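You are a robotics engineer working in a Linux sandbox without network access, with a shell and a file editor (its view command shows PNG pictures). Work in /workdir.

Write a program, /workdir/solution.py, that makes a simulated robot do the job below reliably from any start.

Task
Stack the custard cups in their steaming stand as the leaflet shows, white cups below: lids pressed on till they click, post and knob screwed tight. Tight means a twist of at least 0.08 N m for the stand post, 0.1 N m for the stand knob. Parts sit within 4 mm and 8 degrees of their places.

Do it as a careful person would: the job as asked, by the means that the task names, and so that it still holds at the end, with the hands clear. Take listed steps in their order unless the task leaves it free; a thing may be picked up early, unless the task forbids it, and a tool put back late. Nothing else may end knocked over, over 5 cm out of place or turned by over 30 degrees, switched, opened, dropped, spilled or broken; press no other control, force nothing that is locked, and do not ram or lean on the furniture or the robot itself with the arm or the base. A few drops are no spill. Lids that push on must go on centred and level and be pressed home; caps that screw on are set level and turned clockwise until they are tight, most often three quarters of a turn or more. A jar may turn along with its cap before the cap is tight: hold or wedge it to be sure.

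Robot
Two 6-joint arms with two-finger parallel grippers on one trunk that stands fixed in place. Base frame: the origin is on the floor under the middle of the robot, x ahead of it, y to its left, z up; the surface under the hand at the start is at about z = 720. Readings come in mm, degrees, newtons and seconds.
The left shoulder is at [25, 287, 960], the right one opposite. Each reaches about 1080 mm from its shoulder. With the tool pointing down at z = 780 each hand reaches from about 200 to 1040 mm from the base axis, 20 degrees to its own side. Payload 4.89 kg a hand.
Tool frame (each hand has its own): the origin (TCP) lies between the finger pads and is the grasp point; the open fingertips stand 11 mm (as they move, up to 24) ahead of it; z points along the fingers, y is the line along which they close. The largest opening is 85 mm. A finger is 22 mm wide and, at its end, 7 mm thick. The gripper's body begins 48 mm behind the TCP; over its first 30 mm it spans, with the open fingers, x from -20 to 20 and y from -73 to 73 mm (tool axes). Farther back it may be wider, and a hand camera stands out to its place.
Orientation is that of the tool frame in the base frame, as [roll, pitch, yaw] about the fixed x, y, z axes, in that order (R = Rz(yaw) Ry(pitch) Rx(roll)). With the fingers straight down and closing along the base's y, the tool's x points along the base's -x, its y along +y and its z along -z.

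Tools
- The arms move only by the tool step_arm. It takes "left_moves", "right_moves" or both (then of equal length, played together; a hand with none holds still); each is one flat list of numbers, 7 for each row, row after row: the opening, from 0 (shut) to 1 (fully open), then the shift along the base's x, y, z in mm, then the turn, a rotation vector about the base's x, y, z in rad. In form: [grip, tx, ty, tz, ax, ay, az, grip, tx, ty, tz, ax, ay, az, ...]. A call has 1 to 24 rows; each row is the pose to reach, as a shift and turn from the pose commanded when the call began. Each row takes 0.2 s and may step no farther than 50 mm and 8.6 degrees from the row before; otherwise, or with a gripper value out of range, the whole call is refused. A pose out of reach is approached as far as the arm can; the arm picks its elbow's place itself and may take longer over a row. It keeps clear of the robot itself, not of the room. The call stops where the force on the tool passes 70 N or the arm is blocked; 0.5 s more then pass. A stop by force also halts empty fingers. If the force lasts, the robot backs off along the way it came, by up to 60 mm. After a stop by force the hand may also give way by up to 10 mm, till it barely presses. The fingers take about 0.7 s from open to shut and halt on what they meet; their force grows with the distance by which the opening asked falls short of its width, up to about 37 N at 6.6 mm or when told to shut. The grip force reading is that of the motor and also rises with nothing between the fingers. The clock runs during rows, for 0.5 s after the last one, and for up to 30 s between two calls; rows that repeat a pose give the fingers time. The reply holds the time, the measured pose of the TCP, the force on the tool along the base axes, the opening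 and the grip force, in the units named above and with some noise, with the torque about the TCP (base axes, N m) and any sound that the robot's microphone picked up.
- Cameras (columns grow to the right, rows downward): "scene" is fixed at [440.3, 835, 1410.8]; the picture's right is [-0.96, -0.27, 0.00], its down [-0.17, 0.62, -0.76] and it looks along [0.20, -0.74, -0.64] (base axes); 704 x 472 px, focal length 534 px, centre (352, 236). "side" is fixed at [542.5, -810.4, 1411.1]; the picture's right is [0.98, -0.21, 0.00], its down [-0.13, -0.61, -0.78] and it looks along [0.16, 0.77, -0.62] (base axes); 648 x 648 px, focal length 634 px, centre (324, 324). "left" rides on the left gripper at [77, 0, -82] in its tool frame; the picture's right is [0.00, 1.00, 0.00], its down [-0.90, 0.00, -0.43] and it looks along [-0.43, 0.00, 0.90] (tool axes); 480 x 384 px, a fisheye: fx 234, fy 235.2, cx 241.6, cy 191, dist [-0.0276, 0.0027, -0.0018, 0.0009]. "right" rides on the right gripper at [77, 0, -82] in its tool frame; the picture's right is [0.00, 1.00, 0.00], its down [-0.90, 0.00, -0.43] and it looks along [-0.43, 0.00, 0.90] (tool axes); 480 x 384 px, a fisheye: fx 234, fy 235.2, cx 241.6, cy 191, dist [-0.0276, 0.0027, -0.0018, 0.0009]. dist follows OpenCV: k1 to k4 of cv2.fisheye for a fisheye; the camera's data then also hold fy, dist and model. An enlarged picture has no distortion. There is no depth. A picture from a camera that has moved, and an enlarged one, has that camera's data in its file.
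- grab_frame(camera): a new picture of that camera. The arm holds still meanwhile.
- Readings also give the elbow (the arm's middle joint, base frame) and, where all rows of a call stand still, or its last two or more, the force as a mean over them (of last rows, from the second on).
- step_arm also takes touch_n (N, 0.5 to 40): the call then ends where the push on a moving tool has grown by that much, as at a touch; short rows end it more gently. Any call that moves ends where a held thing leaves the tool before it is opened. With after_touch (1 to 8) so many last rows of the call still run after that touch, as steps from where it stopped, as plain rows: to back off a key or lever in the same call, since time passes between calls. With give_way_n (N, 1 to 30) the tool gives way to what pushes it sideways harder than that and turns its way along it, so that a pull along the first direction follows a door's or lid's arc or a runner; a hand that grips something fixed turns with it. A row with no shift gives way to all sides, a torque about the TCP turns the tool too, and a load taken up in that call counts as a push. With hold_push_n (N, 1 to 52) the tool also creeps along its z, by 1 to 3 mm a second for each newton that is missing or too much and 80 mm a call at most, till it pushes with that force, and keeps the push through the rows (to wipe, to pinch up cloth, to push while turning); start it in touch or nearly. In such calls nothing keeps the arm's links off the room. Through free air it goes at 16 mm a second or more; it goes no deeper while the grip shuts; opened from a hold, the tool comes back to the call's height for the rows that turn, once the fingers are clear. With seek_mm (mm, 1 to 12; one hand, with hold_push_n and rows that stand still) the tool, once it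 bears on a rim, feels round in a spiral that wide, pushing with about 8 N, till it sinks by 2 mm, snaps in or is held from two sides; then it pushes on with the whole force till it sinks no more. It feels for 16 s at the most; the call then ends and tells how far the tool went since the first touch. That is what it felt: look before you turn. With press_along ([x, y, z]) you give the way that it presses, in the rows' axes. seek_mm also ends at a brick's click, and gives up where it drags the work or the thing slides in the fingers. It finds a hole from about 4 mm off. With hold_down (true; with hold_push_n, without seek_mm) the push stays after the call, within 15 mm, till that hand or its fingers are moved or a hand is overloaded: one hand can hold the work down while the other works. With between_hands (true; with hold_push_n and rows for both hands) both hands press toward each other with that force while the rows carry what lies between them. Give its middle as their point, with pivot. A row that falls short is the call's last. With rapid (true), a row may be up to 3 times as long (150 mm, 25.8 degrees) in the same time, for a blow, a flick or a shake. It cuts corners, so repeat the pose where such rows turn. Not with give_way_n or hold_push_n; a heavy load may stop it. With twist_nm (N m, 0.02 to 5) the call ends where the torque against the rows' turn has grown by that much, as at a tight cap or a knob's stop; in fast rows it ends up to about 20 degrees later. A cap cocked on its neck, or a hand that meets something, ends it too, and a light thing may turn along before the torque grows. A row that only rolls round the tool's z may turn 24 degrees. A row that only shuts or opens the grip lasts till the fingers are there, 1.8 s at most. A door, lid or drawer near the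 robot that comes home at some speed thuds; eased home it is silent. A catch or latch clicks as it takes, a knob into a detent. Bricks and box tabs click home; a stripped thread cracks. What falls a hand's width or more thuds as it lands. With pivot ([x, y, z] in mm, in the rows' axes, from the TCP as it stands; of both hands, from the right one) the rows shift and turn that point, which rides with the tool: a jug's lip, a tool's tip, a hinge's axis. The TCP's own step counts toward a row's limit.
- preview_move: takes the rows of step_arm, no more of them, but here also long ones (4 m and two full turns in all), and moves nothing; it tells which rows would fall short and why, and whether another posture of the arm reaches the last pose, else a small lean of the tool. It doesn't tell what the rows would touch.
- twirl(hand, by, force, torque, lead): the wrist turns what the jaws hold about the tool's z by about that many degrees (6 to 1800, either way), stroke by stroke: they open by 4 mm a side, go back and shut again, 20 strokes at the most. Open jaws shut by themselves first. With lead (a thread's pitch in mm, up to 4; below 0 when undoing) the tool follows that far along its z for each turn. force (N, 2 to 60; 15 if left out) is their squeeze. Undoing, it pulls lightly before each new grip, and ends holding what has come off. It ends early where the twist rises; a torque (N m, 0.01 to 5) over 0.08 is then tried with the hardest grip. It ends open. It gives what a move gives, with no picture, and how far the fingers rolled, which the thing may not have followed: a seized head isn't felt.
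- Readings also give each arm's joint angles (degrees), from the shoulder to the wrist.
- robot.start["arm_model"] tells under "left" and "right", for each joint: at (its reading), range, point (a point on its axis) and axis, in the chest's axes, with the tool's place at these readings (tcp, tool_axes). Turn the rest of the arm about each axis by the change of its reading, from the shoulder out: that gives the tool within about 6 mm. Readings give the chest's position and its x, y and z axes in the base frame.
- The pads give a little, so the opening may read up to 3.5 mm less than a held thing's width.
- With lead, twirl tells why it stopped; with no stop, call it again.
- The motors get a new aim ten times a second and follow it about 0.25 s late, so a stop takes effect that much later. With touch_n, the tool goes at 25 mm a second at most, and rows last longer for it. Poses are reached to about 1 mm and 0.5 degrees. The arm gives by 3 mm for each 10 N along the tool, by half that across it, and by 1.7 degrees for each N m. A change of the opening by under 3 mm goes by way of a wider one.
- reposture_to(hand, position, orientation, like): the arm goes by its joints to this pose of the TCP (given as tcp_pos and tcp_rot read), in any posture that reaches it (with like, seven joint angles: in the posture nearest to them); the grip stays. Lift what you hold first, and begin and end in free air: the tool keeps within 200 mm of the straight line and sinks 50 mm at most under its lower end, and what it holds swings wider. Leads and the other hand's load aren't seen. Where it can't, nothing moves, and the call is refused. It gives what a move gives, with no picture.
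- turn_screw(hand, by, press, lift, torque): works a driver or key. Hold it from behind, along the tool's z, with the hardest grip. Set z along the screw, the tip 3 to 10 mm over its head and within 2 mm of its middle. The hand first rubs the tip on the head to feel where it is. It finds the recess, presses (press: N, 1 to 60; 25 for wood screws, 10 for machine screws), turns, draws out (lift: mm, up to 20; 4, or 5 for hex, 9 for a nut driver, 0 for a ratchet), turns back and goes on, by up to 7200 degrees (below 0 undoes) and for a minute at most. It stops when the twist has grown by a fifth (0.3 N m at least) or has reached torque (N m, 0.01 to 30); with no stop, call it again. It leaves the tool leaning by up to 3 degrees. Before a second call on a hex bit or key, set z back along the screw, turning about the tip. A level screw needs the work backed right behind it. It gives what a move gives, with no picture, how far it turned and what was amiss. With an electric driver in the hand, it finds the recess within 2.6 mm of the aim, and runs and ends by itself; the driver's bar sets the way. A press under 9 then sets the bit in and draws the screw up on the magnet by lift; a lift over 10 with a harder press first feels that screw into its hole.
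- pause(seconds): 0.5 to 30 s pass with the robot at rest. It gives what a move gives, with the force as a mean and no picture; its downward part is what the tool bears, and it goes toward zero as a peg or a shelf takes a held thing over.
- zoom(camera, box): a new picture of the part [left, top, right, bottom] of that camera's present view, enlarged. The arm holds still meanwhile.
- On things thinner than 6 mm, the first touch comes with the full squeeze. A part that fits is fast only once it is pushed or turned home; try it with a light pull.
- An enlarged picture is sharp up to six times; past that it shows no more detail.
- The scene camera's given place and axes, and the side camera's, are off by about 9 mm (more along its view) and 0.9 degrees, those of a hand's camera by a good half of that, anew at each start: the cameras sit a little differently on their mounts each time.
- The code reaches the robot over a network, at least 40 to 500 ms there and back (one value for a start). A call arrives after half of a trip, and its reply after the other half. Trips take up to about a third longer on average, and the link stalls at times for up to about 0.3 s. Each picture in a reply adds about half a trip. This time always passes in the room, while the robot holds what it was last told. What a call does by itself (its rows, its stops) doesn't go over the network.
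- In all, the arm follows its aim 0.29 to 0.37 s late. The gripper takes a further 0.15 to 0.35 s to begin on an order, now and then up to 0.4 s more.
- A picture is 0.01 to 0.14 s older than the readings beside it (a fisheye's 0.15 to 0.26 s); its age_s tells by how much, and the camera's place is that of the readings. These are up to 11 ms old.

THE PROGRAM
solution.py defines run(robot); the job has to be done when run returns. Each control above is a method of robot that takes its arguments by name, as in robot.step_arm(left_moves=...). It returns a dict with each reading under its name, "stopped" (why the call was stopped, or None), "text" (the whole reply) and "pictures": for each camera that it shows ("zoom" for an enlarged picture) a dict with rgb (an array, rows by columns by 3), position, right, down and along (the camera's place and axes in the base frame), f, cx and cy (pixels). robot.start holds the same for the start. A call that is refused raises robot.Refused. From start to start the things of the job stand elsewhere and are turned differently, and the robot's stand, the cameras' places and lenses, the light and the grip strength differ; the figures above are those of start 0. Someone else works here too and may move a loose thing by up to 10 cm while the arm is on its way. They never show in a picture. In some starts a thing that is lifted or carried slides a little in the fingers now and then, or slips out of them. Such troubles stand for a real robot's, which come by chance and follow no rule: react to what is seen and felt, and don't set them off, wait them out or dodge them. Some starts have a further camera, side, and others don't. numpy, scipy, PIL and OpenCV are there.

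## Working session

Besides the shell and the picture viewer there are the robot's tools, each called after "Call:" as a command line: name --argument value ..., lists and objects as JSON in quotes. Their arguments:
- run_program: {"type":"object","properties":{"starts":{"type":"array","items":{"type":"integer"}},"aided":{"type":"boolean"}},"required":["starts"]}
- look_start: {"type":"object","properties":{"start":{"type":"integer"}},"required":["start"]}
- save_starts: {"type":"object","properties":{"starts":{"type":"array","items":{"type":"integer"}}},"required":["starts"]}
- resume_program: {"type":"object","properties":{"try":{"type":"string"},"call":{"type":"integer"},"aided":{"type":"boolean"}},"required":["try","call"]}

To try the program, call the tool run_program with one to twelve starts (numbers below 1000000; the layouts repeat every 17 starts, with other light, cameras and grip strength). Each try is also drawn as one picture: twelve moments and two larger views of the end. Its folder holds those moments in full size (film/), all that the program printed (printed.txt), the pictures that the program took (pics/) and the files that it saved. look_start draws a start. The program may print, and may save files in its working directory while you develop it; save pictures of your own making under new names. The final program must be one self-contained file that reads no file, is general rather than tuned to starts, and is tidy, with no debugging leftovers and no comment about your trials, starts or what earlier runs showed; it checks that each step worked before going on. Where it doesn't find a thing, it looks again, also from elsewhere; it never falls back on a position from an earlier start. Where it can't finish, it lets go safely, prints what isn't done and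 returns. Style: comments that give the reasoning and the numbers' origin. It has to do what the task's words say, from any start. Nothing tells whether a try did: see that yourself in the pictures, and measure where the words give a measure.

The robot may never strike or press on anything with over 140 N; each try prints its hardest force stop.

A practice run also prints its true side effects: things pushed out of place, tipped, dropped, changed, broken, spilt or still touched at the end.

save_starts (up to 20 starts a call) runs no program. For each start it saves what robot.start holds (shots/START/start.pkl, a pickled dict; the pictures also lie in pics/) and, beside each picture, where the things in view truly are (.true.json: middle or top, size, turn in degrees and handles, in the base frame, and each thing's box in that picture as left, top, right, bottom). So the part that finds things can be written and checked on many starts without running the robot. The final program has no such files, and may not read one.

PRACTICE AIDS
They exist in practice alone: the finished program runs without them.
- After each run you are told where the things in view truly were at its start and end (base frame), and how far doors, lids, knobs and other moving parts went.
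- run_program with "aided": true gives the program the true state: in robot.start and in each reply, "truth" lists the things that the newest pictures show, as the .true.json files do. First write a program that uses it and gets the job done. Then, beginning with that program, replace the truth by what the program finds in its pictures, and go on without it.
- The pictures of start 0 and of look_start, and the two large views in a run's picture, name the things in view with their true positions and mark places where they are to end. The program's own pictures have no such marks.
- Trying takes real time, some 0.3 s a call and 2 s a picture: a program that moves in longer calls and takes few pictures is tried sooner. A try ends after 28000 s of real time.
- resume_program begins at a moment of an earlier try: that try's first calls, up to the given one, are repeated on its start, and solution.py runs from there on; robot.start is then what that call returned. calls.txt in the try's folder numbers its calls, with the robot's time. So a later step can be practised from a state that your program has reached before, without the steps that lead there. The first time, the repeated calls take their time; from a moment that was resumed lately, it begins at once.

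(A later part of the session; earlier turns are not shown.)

```bash
cd /workdir; cat src/d_fit.py src/e_find.py
```

```text
# ---------------------------------------------------------- fitting outlines

def outline(part, eye):
    """Points on the edges that the part may show from there, and the edges' directions."""
    shape, eye = part.shape, apply(inverse(part.pose), eye[None])[0]
    points, tangents = [], []
    for x, y, z, radius, *rounding in (*shape.rims, *shape.backs):
        ring = shape.spokes(radius, 14 + int(radius * (2 if shape.flutes else 1))) * radius
        ahead = unit(np.roll(ring, -1, 0) - np.roll(ring, 1, 0))
        ring += (x, y, z)
        if rounding:    # the line of sight grazes it where it is square to its surface
            out = np.cross(ahead, Z)
            sight = unit(np.c_[((eye - ring) * out).sum(1), eye[2] - ring[:, 2]])
            grazed = sight.prod(1) < 0
            ring += rounding * (out * (abs(sight[:, 1:]) - 1) + Z * (abs(sight[:, :1]) - 1))
            ring, ahead = ring[grazed], ahead[grazed]
        points.append(ring)
        tangents.append(ahead)
    for x, y, z0, r0, z1, r1 in shape.walls:
        spokes, toward = shape.spokes(r0, 120), (x, y, 0) - eye
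        radius = r0 + (r1 - r0) * (eye[2] - z0) / (z1 - z0)     # of the cone, level with the eye
        if math.hypot(*toward[:2]) > 1.05 * abs(radius):
            aside = wrap(bearing(toward + radius * spokes) - bearing(toward))
            shares = np.linspace(0.1, 0.9, 4 + int((z1 - z0) / 4))
            for spoke in spokes[[aside.argmin(), aside.argmax()]]:
                low, high = spoke * r0 + (x, y, z0), spoke * r1 + (x, y, z1)
                points.append(low + np.outer(shares, high - low))
                tangents.append(np.tile(unit(high - low), (len(shares), 1)))
    return apply(part.pose, np.vstack(points)), np.vstack(tangents) @ part.pose[:3, :3].T


def shown_outline(parts, view, others=()):
    points, tangents = map(np.vstack, zip(*(outline(part, view.eye) for part in parts)))
    shown = view.shows(points, {*parts, *others})
    return points[shown], tangents[shown]


HALF = 40           # samples of an edge profile to either side of the outline
MATCH = 0.22        # least match of an outline that counts as a sighting
FINE = (1, 0.3)     # two rounds of fitting are enough when little is unknown


def edge_profiles(view, pixels, normals, step):
    """How edge-like the picture is along each normal, sampled every `step` pixels.

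    The response saturates, so that a gleam weighs no more than a faint rim, and
    its local mean is taken off, so that texture earns nothing.
    """
    blur, width = max(0.9, 0.8 * step), 1.5 * max(step, 1)
    along = pixels[:, None] + normals[:, None] * step * np.arange(-HALF - 1, HALF + 2)[:, None]
    beside = width * normals[:, None, ::-1] * (1, -1)
    image = view.blurred(blur)
    left, middle, right = (sample(image, along + side * beside) for side in (-1, 0, 1))
    mean = (left + middle + right) / 3
    slope = (np.linalg.norm(mean[:, 2:] - mean[:, :-2], axis=2) / (2 * step)
             - np.linalg.norm(right - left, axis=2)[:, 1:-1] / (4 * width)).clip(0) * blur
    response = slope / (slope + 2)
    return response - 0.7 * gaussian_filter1d(response, 4 * blur / step, axis=1)


def fit(parts, views, spread, frame=None, others=(), scales=(1, 0.35, 0.12)):
    """Move the parts as one body to where their outline lies best on the pictures' edges.

    `spread` bounds the shifts along and turns about the axes of `frame`.  For small
    moves each outline point slides along its normal in proportion, so thousands of
    moves can be scored by look-up; that finds the true match among the many
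    near-by edges.  Returns the match: about 0.4 if true, under 0.2 by chance.
    """
    random = np.random.default_rng(0)
    frame = pose(parts[0].middle) if frame is None else frame
    spread, gone, quality = np.array(spread, float), np.zeros(6), 0.0

    def motion(change):
        rotation = Rotation.from_rotvec(np.radians(change[3:])).as_matrix()
        return frame @ pose(change[:3], rotation) @ inverse(frame)

    for scale in scales:
        slides, tables = [], []
        for view in views:
            points, tangents = shown_outline(parts, view, others)
            if len(points) < 12:
                continue
            pixels = view.pixels(points)
            normals = unit(view.pixels(points + 0.1 * tangents) - pixels)[:, ::-1] * (1, -1)
            slide = np.stack([((view.pixels(apply(motion(change), points)) - pixels) * normals)
                              .sum(1) for change in np.diag(spread * scale / 100)]) * 100
            step = max(0.5, 1.3 * np.percentile(np.linalg.norm(slide, axis=0), 90) / HALF)
            slides.append(slide / step)
            tables.append(edge_profiles(view, pixels, normals, step))
        if not slides:
            return 0.0
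        slide, table = np.hstack(slides).astype(np.float32), np.vstack(tables)
        rows = np.arange(len(table), dtype=np.float32)
        moves = random.uniform(-1, 1, (1500, 6)) * (spread > 0)
        moves[0] = 0
        for slack, noise in ((5, 0.15), (3, 0.08), (3, 0.04), (1, 0.02), (1, 0.01), (1, 0)):
            columns = moves.astype(np.float32) @ slide + HALF
            match = cv2.remap(maximum_filter1d(table, slack, axis=1), columns,
                              np.broadcast_to(rows, columns.shape), cv2.INTER_LINEAR).mean(1)
            # A slight pull to the start holds what the pictures leave open.
            order = np.argsort(0.01 * ((gone + scale * moves) ** 2).sum(1) - match)
            best, quality = moves[order[:20]], float(match[order[0]])
            scatter = noise * random.standard_normal((300, 6)) * (spread > 0)
            moves = np.vstack([best, np.repeat(best, 15, axis=0) + scatter])
        gone += scale * best[0]
        change = motion(best[0] * spread * scale)
        frame = shifted(frame, (change @ frame - frame)[:3, 3])
        for part in parts:
            part.pose = change @ part.pose
    for part in parts:
        part.quality = quality
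    return quality


def hand_eye(views, lid):
    """Correct the camera's place on the hand from views of one lid; returns the misfit.

    Seen from several sides, the lid can stay in one spot only with the true mount.
    """
    arm = views[0].arm
    for spread in ((14, 14, 14, 12, 12, 0), (3, 3, 3, 1, 1, 0)):
        sightings, axes = [], []
        for view in views:
            seen = Part("lid", lid.pose)
            if fit([seen], [view], spread) < MATCH:
                return math.inf
            sightings.append((inverse(view.pose) @ (*seen.middle, 1))[:3])
            axes.append(seen.pose[:3, 2])
        lid.pose = pose(lid.pose[:3, 3], upright(np.median(axes, axis=0)))
        rays = unit(np.array(sightings))

        def mount(unknowns):
            twist = Rotation.from_rotvec(unknowns[3:6], degrees=True)
            return MOUNT @ pose(unknowns[:3], twist.as_matrix())

        def misfits(unknowns):
            cameras = np.array([view.tool for view in views]) @ mount(unknowns)
            errors = (inverse(cameras) @ (*unknowns[6:], 1))[:, :3] - sightings
            # Distance, judged by size, is five times less sure than direction.
            return errors - 0.8 * rays * (errors * rays).sum(1, keepdims=True)

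        # The task puts the mount within about 5 mm and half a degree; a sighting is good to 0.12 mm.
        prior = 0.12 / np.repeat((5, 0.5), 3)
        result = least_squares(
            lambda unknowns: np.r_[misfits(unknowns).ravel(), prior * unknowns[:6]],
            np.r_[np.zeros(6), lid.middle], loss="soft_l1", f_scale=0.3).x
        arm.mount, lid.pose = mount(result), shifted(lid.pose, result[6:] - lid.middle)
    return np.linalg.norm(misfits(result), axis=1).max()


# ------------------------------------------------------------- finding parts

CELL = 2.0      # mm per cell of the table maps
CELLS = np.stack(np.meshgrid(np.arange(170, 1170, CELL), np.arange(-700, 836, CELL)), -1)
KIT = {"tier": ["", ""], "foot": ["pierced"], "cover": [""], "lid": ["yellow", "teal"] * 3,
       "cup": ["white", "brown"] * 3, "post": [""], "knob": [""]}


def level_map(view, height):
    """The picture laid out on a level plane, and where it covers that plane."""
    coarse = np.dstack([CELLS[::4, ::4] + 1.5 * CELL, np.full(CELLS[::4, ::4].shape[:2], height)])
    pixels = cv2.resize(view.pixels(coarse).astype(np.float32), None, fx=4, fy=4)
    shown = view.shows(coarse.reshape(-1, 3)).reshape(coarse.shape[:2])
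    return sample(view.blurred(0.7), pixels), shown.repeat(4, 0).repeat(4, 1)


def edge_map(view, height):
    """Edges on a level plane as complex numbers: twice their angle, strength up to 1."""
    image, covered = level_map(view, height)
    across, down = cv2.Sobel(image, -1, 1, 0, scale=1 / 8), cv2.Sobel(image, -1, 0, 1, scale=1 / 8)
    channels = np.ones(3, np.float32)
    doubled = (across ** 2 - down ** 2) @ channels + 2j * ((across * down) @ channels)
    return doubled * (covered / (abs(doubled) + 4))


def ring_kernel(radius):
    reach = int(radius / CELL) + 3
    rows, columns = np.mgrid[-reach:reach + 1, -reach:reach + 1] * CELL
    weights = np.exp(-((np.hypot(rows, columns) - radius) / CELL) ** 2)
    return np.complex64(weights / weights.sum() * np.exp(-2j * np.arctan2(rows, columns)))


def likeness(view, kind):
    """For each cell, how much it looks as if a part of this kind stood there."""
    shape = SHAPES[kind]
    if kind == "knob":      # it may lie any way round, but it is dark and has no colour
        image, _ = level_map(view, BOARD + 18)
        paleness = cv2.blur(np.log(image[..., 0] + np.hypot(image[..., 1], image[..., 2]) + 10), (9, 9))
        around = [np.roll(paleness, step, (0, 1)) for step in np.int32(circle(32 / CELL, 8)[:, :2])]
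        return np.sort(around, axis=0)[2] - paleness
    if kind == "post":      # its two sides run straight away from the camera
        across = unit(CELLS - view.eye[:2])[..., ::-1] * (-1, 1)
        heights = np.linspace(10, shape.height - 20, 6)
        edges = sum(edge_map(view, BOARD + z) for z in heights) / len(heights)
        sides = np.float32((edges * (across @ (1, -1j)) ** 2).real)
        return np.minimum(*(sample(sides, (CELLS + side * across - CELLS[0, 0]) / CELL)
                            for side in (-shape.radius, shape.radius)))
    rims = [rim for rim in shape.backs or shape.rims if rim[:2] == (0, 0)]
    return sum(fftconvolve(edge_map(view, BOARD + z), ring_kernel(radius), "same").real
               for _, _, z, radius, *_ in rims) / len(rims)


def novelty(view, before, parts):
    """For each cell, how much of an edge there is that neither was there before nor is a known part's."""
    height = BOARD + 15
    new, old = abs(edge_map(view, height)), abs(edge_map(before, height))
    coarse = np.dstack([CELLS[::4, ::4] + 1.5 * CELL, np.full(CELLS[::4, ::4].shape[:2], BOARD)])
    points = coarse.reshape(-1, 3)
    ahead = points + unit(view.eye - points) * 0
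    return (new - maximum_filter(old, 5)).clip(0)


def likely_spots(views, kind):
    """Places on the table that look like this kind of part, the best first."""
    total, covers = 0, 0.5
    for view in views:
        covered = minimum_filter(level_map(view, BOARD + SHAPES[kind].height / 2)[1], 15,
                                 mode="constant")
        total += maximum_filter(likeness(view, kind), 3) * covered
        covers += covered
    score = cv2.GaussianBlur(total / covers, (0, 0), 1)
    peaks = (score == maximum_filter(score, 21)) & (score > 0.02)
    return CELLS[peaks][np.argsort(-score[peaks])]


def locate(part, views, reach, others=(), anew=False):
    """Fit a loose part within `reach` of where it is thought to be; returns the match.

    With `anew` the way it lies is taken as unknown too.
    """
    # Small parts may rest on the board's 8 mm edge, and so lean by up to 20 degrees.
    lean = {"cup": 16, "lid": 14, "knob": 18, "cover": 6, "tier": 4}.get(part.kind, 1)
    spin = {"tier": 11, "knob": 18}.get(part.kind, 0)
    spread = np.array([reach, reach, min(reach, 7), lean, lean, spin])
    others = [other for other in others if other is not part]
    if anew:
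        turns = [part.pose[:3, :3]]
        if part.kind == "tier":
            turns = turns[0] @ turn(Z, np.arange(-60, 60, 20))
        elif part.kind == "knob":
            turns += [np.eye(3), *turn(Z, np.arange(0, 360, 36)) @ turn(Y, 90)]
        elif part.kind in ("cup", "lid"):
            turns += [np.eye(3), *turn(circle(1, 4), np.array(14))]
        trials = [Part(part.kind, pose(part.middle - rotation[:, 2] * part.shape.height / 2,
                                       rotation)) for rotation in turns]
        part.pose = max(trials, key=lambda trial: fit([trial], views, spread, others=others,
                                                      scales=FINE)).pose
        spread = spread / 2
    return fit([part], views, spread, others=others)


def ground_part(part, views, others):
    """Use that a loose part rests either flat on the board or table, or leans on both."""
    others = [other for other in others if other is not part]
    level = min((BOARD, TABLE), key=lambda height: abs(part.pose[2, 3] - height))
    if tilt(part.pose) < 3 and abs(part.pose[2, 3] - level) < 3:
        part.pose = pose((*part.pose[:2, 3], level), turn(Z, bearing(part.pose[:3, 0])))
        fit([part], views, (3, 3, 0, 0, 0, 2 * (part.kind == "tier")), others=others, scales=FINE)


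def finish_of(part, views):
    """What the part's top looks like; a cup is told by its custard."""
    views = [view for view in views if view.frames(part)]
    if not views:
        return "unseen"
    if part.kind == "foot":     # its plate is pierced all over, so lightness jumps round a circle
        ring = apply(part.pose, circle(60, 300) + (0, 0, 14))
        jumps = [np.median(abs(np.diff(sample(view.lab, view.pixels(ring)[None])[0, :, 0])))
                 for view in views]
        return "pierced" if max(jumps) > 1 else "plain"
    if part.kind not in ("lid", "cup"):
        return ""
    points = apply(part.pose, circle(10, 12) + (0, 0, min(part.shape.height, 35)))
    hue, saturation, _ = np.median([view.hsv(points) for view in views], axis=0)
    if 140 < hue < 220 and saturation > 0.35:
        return "teal"
    if 35 < hue < 75:           # the lids' saturation is over 0.65, vanilla's under 0.52
        return "yellow" if saturation > 0.58 else "white"
    return "brown"


def overlap(a, b):
    return apart(pose(a.middle), pose(b.middle)) < a.shape.radius + b.shape.radius - 10


def leaflet_gap(points, foot):
    """Distance to the space kept free for the leaflet, which leans back behind the foot.

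    It is 480 wide and 280 high, and starts where the board ends, 95 behind the foot's axis.
    """
    x, y, z = np.moveaxis(points - (*foot.pose[:2, 3], TABLE), -1, 0)
    return np.maximum.reduce([0.88 * (95 + 0.53 * z - x), abs(y) - 270, z - 290])


def find_parts(views, known):
    """The parts of the kit that the pictures show, other than the known ones.

    The most telling shapes go first, since each part found rules out a place.
    """
    found = list(known)

    def wanted(trial):
        # The leaflet's drawings look like parts.
        if any(overlap(trial, part) or part.kind == "foot" and leaflet_gap(trial.middle, part) < 0
               for part in found):
            return False
        trial.finish = finish_of(trial, views)
        return KIT[trial.kind].count(trial.finish) > sum(part.name == trial.name for part in found)

    for kind in KIT:
        missing = len(KIT[kind]) - sum(part.kind == kind for part in found)
        if not missing:
            continue
        trials = (Part(kind, pose((*spot, BOARD))) for spot in likely_spots(views, kind))
        trials = list(islice(filter(wanted, trials), missing + 2))
        for trial in trials:
            # Until they are calibrated the two hands' cameras disagree, so each fit uses one.
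            showing = [view for view in views if view.frames(trial)]
            arm = min(showing, key=lambda view: apart(view.pose, trial.pose)).arm
            locate(trial, [view for view in showing if view.arm is arm], 8, found, kind == "tier")
        # From afar the knob's outline tells less than its darkness, so it keeps that order.
        if kind != "knob":
            trials = sorted((trial for trial in trials if trial.quality > MATCH),
                            key=lambda trial: -trial.quality)
        for trial in trials:
            if wanted(trial):
                found.append(trial)
    return found[len(known):]
```

```bash
cd /workdir; cat src/f_plan.py
```

```text
# ------------------------------------------------------------------ planning

SPINS = np.arange(0, 360, 10)
SLACK = 16      # how much wider than a part the fingers open
ROOM = 3        # least gap between the hand and a part it is not to touch


def grasps(shape, lean, spins=SPINS):
    """Tool poses in a part's frame that hold it at this lean, one for each spin."""
    tool = pointing((0, 0, shape.grip), lean=lean)
    tool = shifted(tool, tool[:3, 2] * (shape.bite - tip_depth(shape.width)))
    # A leaning pad's corner must come no lower than the tip of an upright one.
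    corner = shape.bite * -tool[2, 2] + 11 * abs(tool[2, 0])
    return pose(rotation=turn(Z, spins)) @ shifted(tool, Z * max(0, corner - shape.bite))


def both_ways(leans):
    return sorted({*leans, *(-lean for lean in leans)}, key=abs)


@dataclass
class Plan:
    cost: float
    arm: Arm
    lean: float
    spin: float


class Table:
    """What stands on the table, and where a hand has room among it."""

    def __init__(self, arms):
        self.arms = arms
        self.loose = []     # parts still to be stacked
        self.stack = []     # the foot and what sits on it, in order
        self.level = []     # spots known to lie on the board
        self.mishaps = []   # tool poses at which something went wrong

    @property
    def parts(self):
        return self.stack + self.loose

    def gaps(self, points, without=None):
        """For each set of points, the least distance to a part, the leaflet or the robot."""
        gaps = np.maximum(points[..., 0] - 165, points[..., 2] - 800)   # the robot's own stand
        if self.stack:
            gaps = np.minimum(gaps, leaflet_gap(points, self.stack[0]))
        low, high = points.reshape(-1, 3).min(0) - 80, points.reshape(-1, 3).max(0) + 80
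        for part in self.parts:
            for x, y, radius, top in part.columns() if part is not without else ():
                if top > low[2] and (abs(np.clip((x, y), low[:2], high[:2]) - (x, y)) < radius).all():
                    level = np.hypot(points[..., 0] - x, points[..., 1] - y) - radius
                    gaps = np.minimum(gaps, np.maximum(level, points[..., 2] - top))
        return gaps.min(-1)

    def ground(self, points, part):
        """Height of the ground under points near a part, which may lie off the board."""
        if part is None or part.bottom > BOARD - 3 or not self.level:
            return BOARD
        spot = part.middle[:2]
        toward = unit(np.clip(spot, np.min(self.level, 0), np.max(self.level, 0)) - spot)
        return np.where((points[..., :2] - spot) @ toward > part.shape.radius - 3, BOARD, TABLE)

    def room(self, arm, poses, opening, part=None):
        """The gap that the hand and wrist have at each pose while they work on `part`."""
        points, wrist = apply(poses, hand_points(opening)), arm.posture(poses)[2]
        ground = self.ground(points, part)
        if part is not None:    # a part that lies lower than expected shows that the ground does
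            ground = np.minimum(ground, np.maximum(part.bottom, ground - 1.5))
        gaps = np.minimum(self.gaps(points, part), self.gaps(wrist) - 60)   # wrist joints' radius
        clear = ((points[..., 2] - ground).min(-1) > 0) & (wrist[..., 2].min(-1) > BOARD + 80)
        return np.where(clear, gaps, -1)

    def costs(self, arm, poses, part, rise):
        """How awkward it is to hold the part at each pose, and to go up from it by `rise`."""
        spare, roll, _ = arm.posture(poses)
        usable = arm.reaches(poses) & arm.reaches(shifted(poses, Z * rise))
        result = np.full(len(poses), np.inf)
        if usable.any():
            gaps = self.room(arm, poses[usable], part.shape.width + SLACK, part)
            result[usable] = np.where(gaps > ROOM, 12 - gaps.clip(max=12), np.inf)
        for mishap in self.mishaps:     # try a grasp that differs by 25 degrees or more
            near = np.linalg.norm(poses[:, :3, 3] - mishap[:3, 3], axis=1) < 40
            result += 6 * (near & (abs(poses[:, :3, 1] @ mishap[:3, 1]) > 0.9))
        return result + abs(roll) / 60 + (40 - spare.clip(max=40)) / 10

    def plan(self, part, goal, rise):
        """The best arm and grasp to take a part straight to its goal, or None."""
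        plans = []
        for arm in self.arms:
            for lean in both_ways(part.shape.leans):
                holds = grasps(part.shape, lean)
                taking = self.costs(arm, part.pose @ holds, part, part.shape.height + 15)
                if taking.min() < np.inf:
                    # Round parts may land turned any way, a tier by thirds of a turn.
                    ways = len(SPINS) // 3 if part.kind == "tier" else 1
                    setting = self.costs(arm, goal @ holds, part, rise).reshape(-1, ways).min(0)
                    total = taking + np.resize(setting, len(SPINS)) + min(abs(lean), 50) / 6
                    plans.append(Plan(total.min(), arm, lean, SPINS[total.argmin()]))
        return min((plan for plan in plans if plan.cost < np.inf),
                   key=lambda plan: plan.cost, default=None)

    def free_spots(self, part):
        """Clear places on the board, those about equally near both arms first."""
        outline = cv2.convexHull(np.float32(self.level))
        spots = np.array([(x, y, BOARD) for x, y in CELLS[::15, ::15].reshape(-1, 2)
                          if cv2.pointPolygonTest(outline, (x, y), True) > 30])
        spots = spots[self.gaps(spots[:, None], part) > part.shape.radius + 20]
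        return sorted(spots, key=lambda spot: max(math.dist(spot, arm.base) for arm in self.arms))

    def relay(self, part, goal, rise):
        """A free place from which the part can be taken on, with the plan to bring it there.

        A part that lies on its side is stood up or, failing that, laid facing another way.
        """
        first, turns = part.pose, [np.eye(3)]
        if tilt(first) > 45:
            turns += list(turn(Z, np.arange(0, 360, 60)) @ first[:3, :3])
        for spot in self.free_spots(part)[:40:3]:
            options = []
            for rotation in turns:
                stop = Part(part.kind, pose(spot, rotation))
                stop = shifted(stop.pose, Z * (BOARD - stop.bottom))
                plan = self.plan(part, stop, 40)
                part.pose = stop
                onward = plan and self.plan(part, goal, rise)
                part.pose = first
                if onward:
                    options.append((plan.cost + onward.cost, stop, plan))
            if options:
                return min(options, key=lambda option: option[0])[1:]
        raise Setback(f"no arm can bring the {part.name} to its place")

    def landing(self, arm, goal, rise):
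        """The goal, spun about its axis so that the hand can best set its load there."""
        spins = SPINS[::len(SPINS) // 3] if arm.load.kind == "tier" else SPINS
        goals = goal @ pose(rotation=turn(Z, spins))
        costs = self.costs(arm, goals @ inverse(arm.hold), arm.load, rise)
        if costs.min() == np.inf:
            raise Setback(f"the {arm.load.name} cannot be set down as it is held")
        return spins[costs.argmin()]

    def lookout(self, arm, hover, parts):
        """A pose at or near `hover` from which the load hides little of these parts."""
        view, load, options = View(arm.lens, arm), Part(arm.load.kind, hover), []
        for offset in np.vstack([np.zeros(3), *(circle(r, 8) + Z * 30 for r in (70, 140, 200))]):
            view.tool = shifted(hover, offset)
            load.pose = view.tool @ arm.hold
            cloud = np.vstack([apply(view.tool, hand_points(arm.grip)), apply(load.pose, load.hull())])
            if not options or arm.reaches(view.tool) and self.gaps(cloud, arm.load) > 15:
                seen = len(shown_outline(parts, view, [load, *self.stack])[0])
                options.append((seen / (1 + np.linalg.norm(offset) / 120), view.tool))
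        return max(options, key=lambda option: option[0])[1]

    def route(self, arm, goal):
        """Waypoints to the goal: the lowest way that keeps hand and load clear of everything."""
        cloud = hand_points(arm.grip)
        if arm.load:
            cloud = np.vstack([cloud, apply(arm.hold, arm.load.hull())])

        def gap(start, end):
            rows = np.array([start, *arm.rows(start, end, 15)])
            if arm.posture(rows)[0][2:].min(initial=1) < 0:
                return -math.inf
            points = apply(rows, cloud)
            return min(self.gaps(points, arm.load).min(), points[..., 2].min() - BOARD)

        for lift, margin in product((0, 35, 70, 120, 180, 250), (REACH_MARGIN, 60, 160)):
            height = max(arm.aim[2, 3], goal[2, 3]) + lift
            up, over = (arm.drawn_in(shifted(end, Z * (height - end[2, 3])), margin)
                        for end in (arm.aim, goal))
            # The ends may lie close to things; the way across keeps 18 mm from them.
            if gap(up, over) > 18 and all(gap(end, top) > min(gap(end, end), 2 * ROOM) - 2
                                          for end, top in ((arm.aim, up), (goal, over))):
                return [end for end, last in ((up, arm.aim), (over, up), (goal, over))
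                        if not np.allclose(end, last)]
        raise Setback(f"the {arm.side} hand has no clear way")
```

```bash
cd /workdir; cat src/g_job.py
```

```text
# ------------------------------------------------------------------- the job

ORDER = ["pierced foot", "post", "tier", *["white cup"] * 3, *["yellow lid"] * 3,
         "tier", *["brown cup"] * 3, *["teal lid"] * 3, "cover", "knob"]
# Twist asked for: the task's 0.08 and 0.1, and more than the sensor's noise on top.
TWIST = {"post": 0.14, "knob": 0.17}
PITCH = 1.0     # of the M6 threads
TOUCH = 4       # a touch that stands clear of the force sensor's noise
PATIENCE = 3    # attempts at one step before the job is given up


class Job:
    def __init__(self, robot):
        self.robot = robot
        self.arms = [Arm(robot, side) for side in ("left", "right")]
        self.table = Table(self.arms)
        self.stack = self.table.stack
        self.busy = None        # the arm that is over the table; the other is parked
        self.fast = set()       # parts that have clicked home or are screwed tight

    # ---- moving about

    def park(self, arm):
        home = pointing((500, math.copysign(560, arm.base[1]), 1080))
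        arm.go(*self.table.route(arm, home), rest=0)

    def travel(self, arm, goal, opening=None, **options):
        if self.busy not in (arm, None):
            self.park(self.busy)
        self.busy = arm
        if opening is not None:
            arm.grip = opening
        # A load is carried at 150 mm/s, so that it doesn't swing.
        arm.go(*self.table.route(arm, goal), stride=30 if arm.load else 45, **options)

    def rise(self, arm, height, **options):
        arm.go(arm.drawn_in(shifted(arm.aim, Z * height)), **options)

    # ---- finding things

    def sweep(self, centre, back, offsets):
        """Wide pictures from 340 mm above the table, half of them with each hand."""
        views = []
        if self.busy and self.busy.base[1] * offsets[0] < 0:
            offsets = offsets[::-1]
        for offset in offsets:
            arm = max(self.arms, key=lambda arm: arm.base[1] * offset)
            spot = pointing((centre[0] - back, centre[1] + offset, 1060), lean=10)
            self.travel(arm, arm.drawn_in(spot), opening=WIDEST)
            views.append(arm.picture((110, 30, 374, 270)))      # all that is above the fingers
        return views

    def survey(self):
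        """Find every part that is not yet stacked, looking again from elsewhere if need be."""
        if self.stack:
            centre = self.stack[0].middle
        else:   # the fixed camera is too coarse for the small parts, but shows where to look
            glimpsed = find_parts([View(self.robot.start["pictures"]["scene"])], [])
            discs = [part.middle for part in glimpsed if part.kind in ("foot", "tier")]
            centre = np.mean(discs, axis=0) if discs else (800, 0)
        if len(self.stack) == 1:
            self.stack.clear()      # the bare foot is as loose as anything
        found, self.views = [], []
        for back, offsets in ((140, (-390, -130, 130, 390)), (260, (460, 200, -40, -300, -540)),
                              (30, (-460, -200, 60, 320))):
            views = self.sweep(centre, back, offsets)
            self.views += views
            found += find_parts(views, self.stack + found)
            centre = next((part.middle for part in self.stack + found if part.kind == "foot"), centre)
            if len(self.stack + found) == len(ORDER):
                break
        self.stack += [part for part in found if part.kind == "foot"]
        self.table.loose = [part for part in found if part.kind != "foot"]
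        if not self.stack:
            raise Setback("the stand's foot was not found")

    def calibrate(self, arm):
        """Look at one lid from six sides and distances to learn where the camera sits."""
        def lookouts(lid):
            facing = bearing(lid.middle - arm.base)
            for distance, yaw, lean, aside in ((200, 0, 0, 110), (110, 0, 25, 0), (110, 65, -15, 0),
                                               (70, 65, 0, 0), (70, -65, 0, 0), (130, -65, 0, -80)):
                aimed = pointing(lid.middle, facing + yaw, lean)
                spot = aimed @ pose((0, aside, -distance))
                if arm.reaches(spot) and self.table.room(arm, spot[None], WIDEST)[0] > 12:
                    yield spot

        lids = [part for part in self.table.loose if part.kind == "lid"]
        if not lids:
            raise Setback("no lid was found")
        lid = min(lids, key=lambda lid: abs(math.dist(lid.middle, arm.base) - 650)
                  + 10 * tilt(lid.pose) - 500 * len(list(lookouts(lid))))
        views = []
        for spot in lookouts(lid):
            self.travel(arm, spot, rest=2)
            views.append(arm.look([lid], 18))
        if len(views) < 4 or hand_eye(views, lid) > 0.8:
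            arm.mount = MOUNT
            raise Setback(f"the {lid.name} did not stay where it was seen")
        arm.calibrated = True

    def chart(self):
        """With both cameras calibrated, place the parts anew and note where the board is."""
        for part in self.table.parts if len(self.stack) == 1 else self.table.loose:
            locate(part, [view for view in self.views if view.frames(part.middle)], 9, self.table.parts)
        foot = self.stack[0]
        foot.pose = pose((*foot.pose[:2, 3], BOARD))
        self.table.level += [part.middle[:2] for part in self.table.parts if part.kind != "knob"
                             and part.middle[2] - part.shape.height / 2 > BOARD - 3]

    def top_tier(self):
        """The uppermost tier with the cups and lids on it; together they can turn on the post."""
        tiers = [index for index, part in enumerate(self.stack) if part.kind == "tier"]
        return self.stack[tiers[-1]:tiers[-1] + 7] if tiers else []

    def sight_stand(self, arm, support):
        """Measure where the stand is, and in it the part that takes the next one."""
        views, others, tier = [arm.look(self.stack, 10)], self.table.parts, self.top_tier()
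        match = fit(self.stack, views, (8, 8, 0, 0, 0, 4 * bool(tier)), self.stack[0].pose, others)
        if tier:    # it has a little play on the post, as a cup has in its ring
            match = max(match, fit(tier, views, (1, 1, 0, 0, 0, 8), tier[0].pose, others))
        if match < MATCH:
            raise Setback("the stand is not where it was")
        if support.kind == "cup":
            fit([support], views, (2, 2, 0, 0, 0, 0), others=others, scales=FINE)

    # ---- taking and setting down

    def close_in(self, part, plan):
        """Bring the open fingers round the part, looking twice on the way.

        Returns False if it lies so differently that the grasp has to be chosen anew.
        """
        arm, shape, before = plan.arm, part.shape, part.pose
        tool = part.pose @ grasps(shape, plan.lean, plan.spin)
        # Come straight down, as far as that is possible between the fingers.
        up = unit(Z - tool[:3, 1] * tool[2, 1])
        clear = apply(part.pose, part.hull())[:, 2].max() - tool[2, 3] + 36
        self.travel(arm, arm.drawn_in(shifted(tool, up * (clear + 50))), opening=shape.width + SLACK)
        views = [arm.look([part], 14)]
        if locate(part, views, 10, self.table.parts, anew=True) < MATCH:
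            raise Setback(f"the {part.name} is not where it was seen")
        turned = np.degrees(np.arccos(np.clip(before[:3, 2] @ part.pose[:3, 2], -1, 1)))
        if turned > 5 or math.dist(before[:3, 3], part.pose[:3, 3]) > 6:
            return False

        def grasp():
            spin = bearing(-tool[:3, 1] @ part.pose[:3, :3]) + 90
            return part.pose @ grasps(shape, plan.lean, spin)

        arm.go(shifted(grasp(), up * clear))
        views.append(arm.look([part], 8))
        if locate(Part(part.kind, part.pose), views[1:], 3, set(self.table.parts) - {part}) < MATCH:
            raise Setback(f"the {part.name} is not where it was seen")
        locate(part, views, 2, self.table.parts)
        ground_part(part, views, self.table.parts)
        if arm.move(shifted(grasp(), up * (clear - 10)), grasp(), touch_n=TOUCH):
            raise Setback(f"the fingers met something on their way round the {part.name}")
        return True

    def grip(self, arm, part):
        """Shut the fingers on the part, and check by their opening that they have it."""
        arm.go(opening=part.shape.width - 8, rest=3)
        if not -4 < arm.opening - part.shape.width < 2:
            raise Setback(f"the fingers did not close on the {part.name}")
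        hold = inverse(arm.pose) @ part.pose
        hold[1, 3] -= (hold @ (0, 0, part.shape.grip, 1))[1]    # they have centred it
        arm.load, arm.hold = part, hold

    def sight_load(self, arm):
        """Measure how the part sits in the fingers; it may have slid or swung."""
        part, views = arm.load, [arm.look([arm.load], 10)]
        if part.kind == "tier":     # its tube has flats, and may roll onto one of them
            seen = Part("tier", part.pose)
            locate(seen, views, 3, anew=True)
            part.pose = part.pose @ pose(rotation=turn(Z, bearing(seen.pose[:3, 0] @ part.pose[:3, :3])))
        axis, across = part.pose[:3, 2], arm.pose[:3, 1]
        frame = pose(part.pose[:3, 3] + axis * part.shape.grip,
                     np.c_[np.cross(across, axis), unit(across - axis * (across @ axis)), axis])
        if fit([part], views, (5, 0.7, 5, 1.5, 10, 3 * (part.kind == "tier")), frame) < MATCH:
            raise Setback(f"the {part.name} is not in the fingers as it was")
        arm.hold = inverse(arm.pose) @ part.pose

    def carry(self, arm, goal, height, **options):
        """Bring the load this high above the goal."""
        return arm.move(shifted(goal, Z * height) @ inverse(arm.hold), **options)

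    def lower(self, arm, goal):
        """Lower the load until it bears on something; returns how far above the goal it is then."""
        for _ in range(5):      # rubbing along the post may count as a touch too
            before = arm.load.pose[2, 3] - goal[2, 3]
            stopped = self.carry(arm, goal, -3, touch_n=TOUCH)
            if stopped and "as was asked" not in stopped:
                raise Setback(f"the {arm.side} arm was stopped: {stopped}")
            above = arm.load.pose[2, 3] - goal[2, 3]
            if above < 2 or before - above < 1.5:
                break
        return above

    def press(self, arm, force, **options):
        arm.move(rest=5, hold_push_n=force, press_along=[0, 0, -1], **options)

    def release(self, arm, rise):
        part, arm.load = arm.load, None
        arm.go(opening=part.shape.width + SLACK, rest=2)
        self.rise(arm, rise)

    def set_down(self, arm, goal):
        """Put the load on a free spot."""
        goal = goal @ pose(rotation=turn(Z, self.table.landing(arm, goal, 40)))
        self.travel(arm, shifted(goal, Z * 55) @ inverse(arm.hold))
        self.sight_load(arm)
        arm.go(shifted(goal, Z * 8) @ inverse(arm.hold))
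        self.lower(arm, goal)
        self.release(arm, 50)

    def take(self, candidates, goal, rise):
        """Pick up the handiest of the candidates for this goal, by way of a free spot if need be."""
        for _ in range(6):
            plans = [(self.table.plan(part, goal, rise), part) for part in candidates]
            direct = [(plan, part) for plan, part in plans if plan]
            if direct:
                stop, (plan, part) = None, min(direct, key=lambda option: option[0].cost)
            else:
                part = candidates[0]
                stop, plan = self.table.relay(part, goal, rise)
            if self.close_in(part, plan):
                arm = plan.arm
                self.grip(arm, part)
                arm.go(shifted(arm.aim, Z * 30), stride=15)
                if stop is None:
                    return arm
                self.set_down(arm, stop)
        raise Setback(f"the {candidates[0].name} could not be picked up")

    # ---- the steps of the leaflet

    @property
    def stand_arm(self):
        return min(self.arms, key=lambda arm: math.dist(arm.base, self.stack[0].middle))

    def next_place(self):
        """The part that carries the next one, the place for that, and from how high it is guided."""
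        kind = ORDER[len(self.stack)].split()[-1]
        foot, post, tier = self.stack[0], self.stack[:2][-1], self.top_tier()
        if kind == "post":
            return foot, foot.pose @ pose(Z * 16.1), 12
        if kind == "cup":
            return tier[0], tier[0].pose @ pose(SEATS[3 - len(tier)] + Z * PLATE), 9
        if kind == "lid":
            return tier[-3], tier[-3].pose @ pose(Z * 33), 9
        if kind == "knob":
            return post, post.pose @ pose(Z * 130), 13
        # One ring faces the robot; that keeps the other two from being right behind the post.
        height, facing = post.pose[2, 3], 180 + wrap(bearing(self.stand_arm.base - foot.middle) - 180) / 3
        if tier:
            height, facing = tier[0].pose[2, 3] + 56, bearing(tier[0].pose[:3, 0])
        return post, pose((*post.pose[:2, 3], height), turn(Z, facing)), post.pose[2, 3] + 143 - height

    def draw_foot_near(self):
        """Slide the foot toward the nearer arm if that can hardly reach over it upright."""
        foot, arm = self.stack[0], self.stand_arm

        def spare(spot):
            return arm.posture(pointing((*spot[:2], BOARD + 185)))[0]

        if spare(foot.middle) > 25:
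            return
        # At most 40 mm, so that it stays within the 5 cm that the task allows.
        shifts = np.vstack([circle(radius, 24) for radius in range(0, 41, 5)])
        rim = foot.pose[:3, 3] + circle(foot.shape.radius, 60)
        shifts = shifts[self.table.gaps(rim + shifts[:, None], foot) > 4]
        if not len(shifts):
            return
        shift = max(shifts, key=lambda shift: min(spare(foot.middle + shift), 35) - np.linalg.norm(shift) / 20)
        plan = self.table.plan(foot, shifted(foot.pose, shift), 30)
        if plan and self.close_in(foot, plan):
            self.grip(plan.arm, foot)
            plan.arm.go(shifted(plan.arm.aim, shift), stride=6)
            self.release(plan.arm, 60)

    def seat(self, arm, goal, guided):
        """Lower the load onto its place and press it home; tells whether it went."""
        part = arm.load
        arm.go(shifted(goal, Z * (guided + 5)) @ inverse(arm.hold))
        above = self.lower(arm, goal)
        if part.kind == "lid":
            arm.clicked = False
            for force in (12, 22, 32):
                self.press(arm, force)
                if arm.clicked:
                    self.fast.add(part)
                    break
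            return arm.clicked or part.pose[2, 3] - goal[2, 3] < 3
        if part.kind in TWIST:      # it sinks to where the threads meet, 3 mm short of home
            self.press(arm, 8)
            if part.pose[2, 3] - goal[2, 3] > 6:
                self.press(arm, 8, seek_mm=3)
            return part.pose[2, 3] - goal[2, 3] < 6
        if above > 3 and part.kind != "cup":
            self.press(arm, 8, seek_mm=3)
            goal = pose((*part.pose[:2, 3], goal[2, 3]), goal[:3, :3])
            above = self.lower(arm, goal)
        if above < 3 and part.kind == "tier":
            self.sight_load(arm)
            if abs(bearing(part.pose[:3, 0] @ goal[:3, :3])) > 2.5:
                arm.go(shifted(goal, Z * 2) @ inverse(arm.hold))
                above = self.lower(arm, goal)
        return above < 3

    def stack_next(self):
        name = ORDER[len(self.stack)]
        candidates = [part for part in self.table.loose if part.name == name]
        if not candidates:
            raise Setback(f"no {name} was found")
        support, goal, guided = self.next_place()
        rise = guided + 25
        arm = self.take(candidates, goal, rise)
        part = arm.load
        for _ in range(3):
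            spin = pose(rotation=turn(Z, self.table.landing(arm, goal, rise)))
            hover = arm.drawn_in(shifted(goal @ spin, Z * (guided + 45)) @ inverse(arm.hold))
            self.travel(arm, self.table.lookout(arm, hover, self.stack))
            self.sight_stand(arm, support)
            if not np.allclose(arm.pose, hover, atol=5):
                self.travel(arm, hover)
            self.sight_load(arm)
            goal = self.next_place()[1]
            if self.seat(arm, goal @ spin, guided):
                break
            arm.go(shifted(arm.aim, Z * (goal[2, 3] + rise - part.pose[2, 3])), stride=15)
        else:
            raise Setback(f"the {name} would not go into its place")
        self.release(arm, guided + 55)
        self.check(arm, part, goal)
        self.table.loose.remove(part)
        self.stack.append(part)

    def check(self, arm, part, goal):
        """See that the part, now let go, sits in its place, and take it as sitting there."""
        part.pose = goal
        match = locate(part, [arm.look([part], 10)], 4, self.stack, part.kind == "tier")
        spin = bearing(part.pose[:3, 0]) if part.kind == "tier" else 0
        if match < MATCH * 0.5 or math.dist(part.middle, Part(part.kind, goal).middle) > 7 or tilt(part.pose) > 8:
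            raise Setback(f"the {part.name} does not sit in its place")
        part.pose = pose((*(part.pose if part.kind == "cup" else goal)[:2, 3], goal[2, 3]), turn(Z, spin))

    def screw(self, part):
        """Turn the post or the knob clockwise until the wrist feels it tight."""
        arm, shape = self.stand_arm, part.shape
        holds = grasps(shape, 0)
        hold = holds[abs(arm.posture(part.pose @ holds)[1]).argmin()]
        self.travel(arm, arm.drawn_in(shifted(part.pose @ hold, Z * 75)), opening=shape.width + SLACK)
        self.sight_stand(arm, part)
        tool = shifted(part.pose @ hold, Z * 3)
        arm.go(shifted(tool, Z * (shape.height - shape.grip + shape.bite + 4)))
        if arm.move(tool, touch_n=TOUCH):
            raise Setback(f"the fingers met something on their way round the {part.name}")
        for _ in range(3):      # one call turns for about a minute
            stopped = arm.read(self.robot.twirl(hand=arm.side, by=1800, force=20,
                                                torque=TWIST[part.kind], lead=PITCH))
            if stopped:
                break
        arm.go(opening=shape.width + SLACK)
        self.rise(arm, 70)
        if not stopped or "twist" not in stopped:
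            raise Setback(f"the {part.name} did not come tight")
        self.check(arm, part, part.pose)
        self.fast.add(part)

    # ---- the whole

    def free_hand(self):
        """After a setback: put down what the hand holds, and get it out from among the parts."""
        arm = self.busy
        if arm is None:
            return
        self.table.mishaps.append(arm.pose)
        if arm.load:
            self.rise(arm, 40, stride=15)
            self.set_down(arm, pose(self.table.free_spots(arm.load)[0]))
        else:
            arm.go(opening=arm.opening + 10, rest=2)
            self.rise(arm, 60)

    def proceed(self):
        self.survey()
        for arm in sorted(self.arms, key=lambda arm: arm is not self.busy):
            if not arm.calibrated:
                self.calibrate(arm)
        self.chart()
        if len(self.stack) == 1:
            self.draw_foot_near()
        while True:
            top = self.stack[-1]
            if top.kind in TWIST and top not in self.fast:
                self.screw(top)
            elif len(self.stack) < len(ORDER):
                self.stack_next()
            else:
                return

    def work(self):
        for arm in self.arms:
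            self.park(arm)
        setbacks = []
        while setbacks.count(len(self.stack)) < PATIENCE:
            try:
                self.free_hand()
                self.proceed()
                break
            except (Setback, self.robot.Refused) as setback:
                setbacks.append(len(self.stack))
                print(f"setback at {len(self.stack)}: {setback}"[:150])
        self.park(self.busy)


def run(robot):
    Job(robot).work()
```

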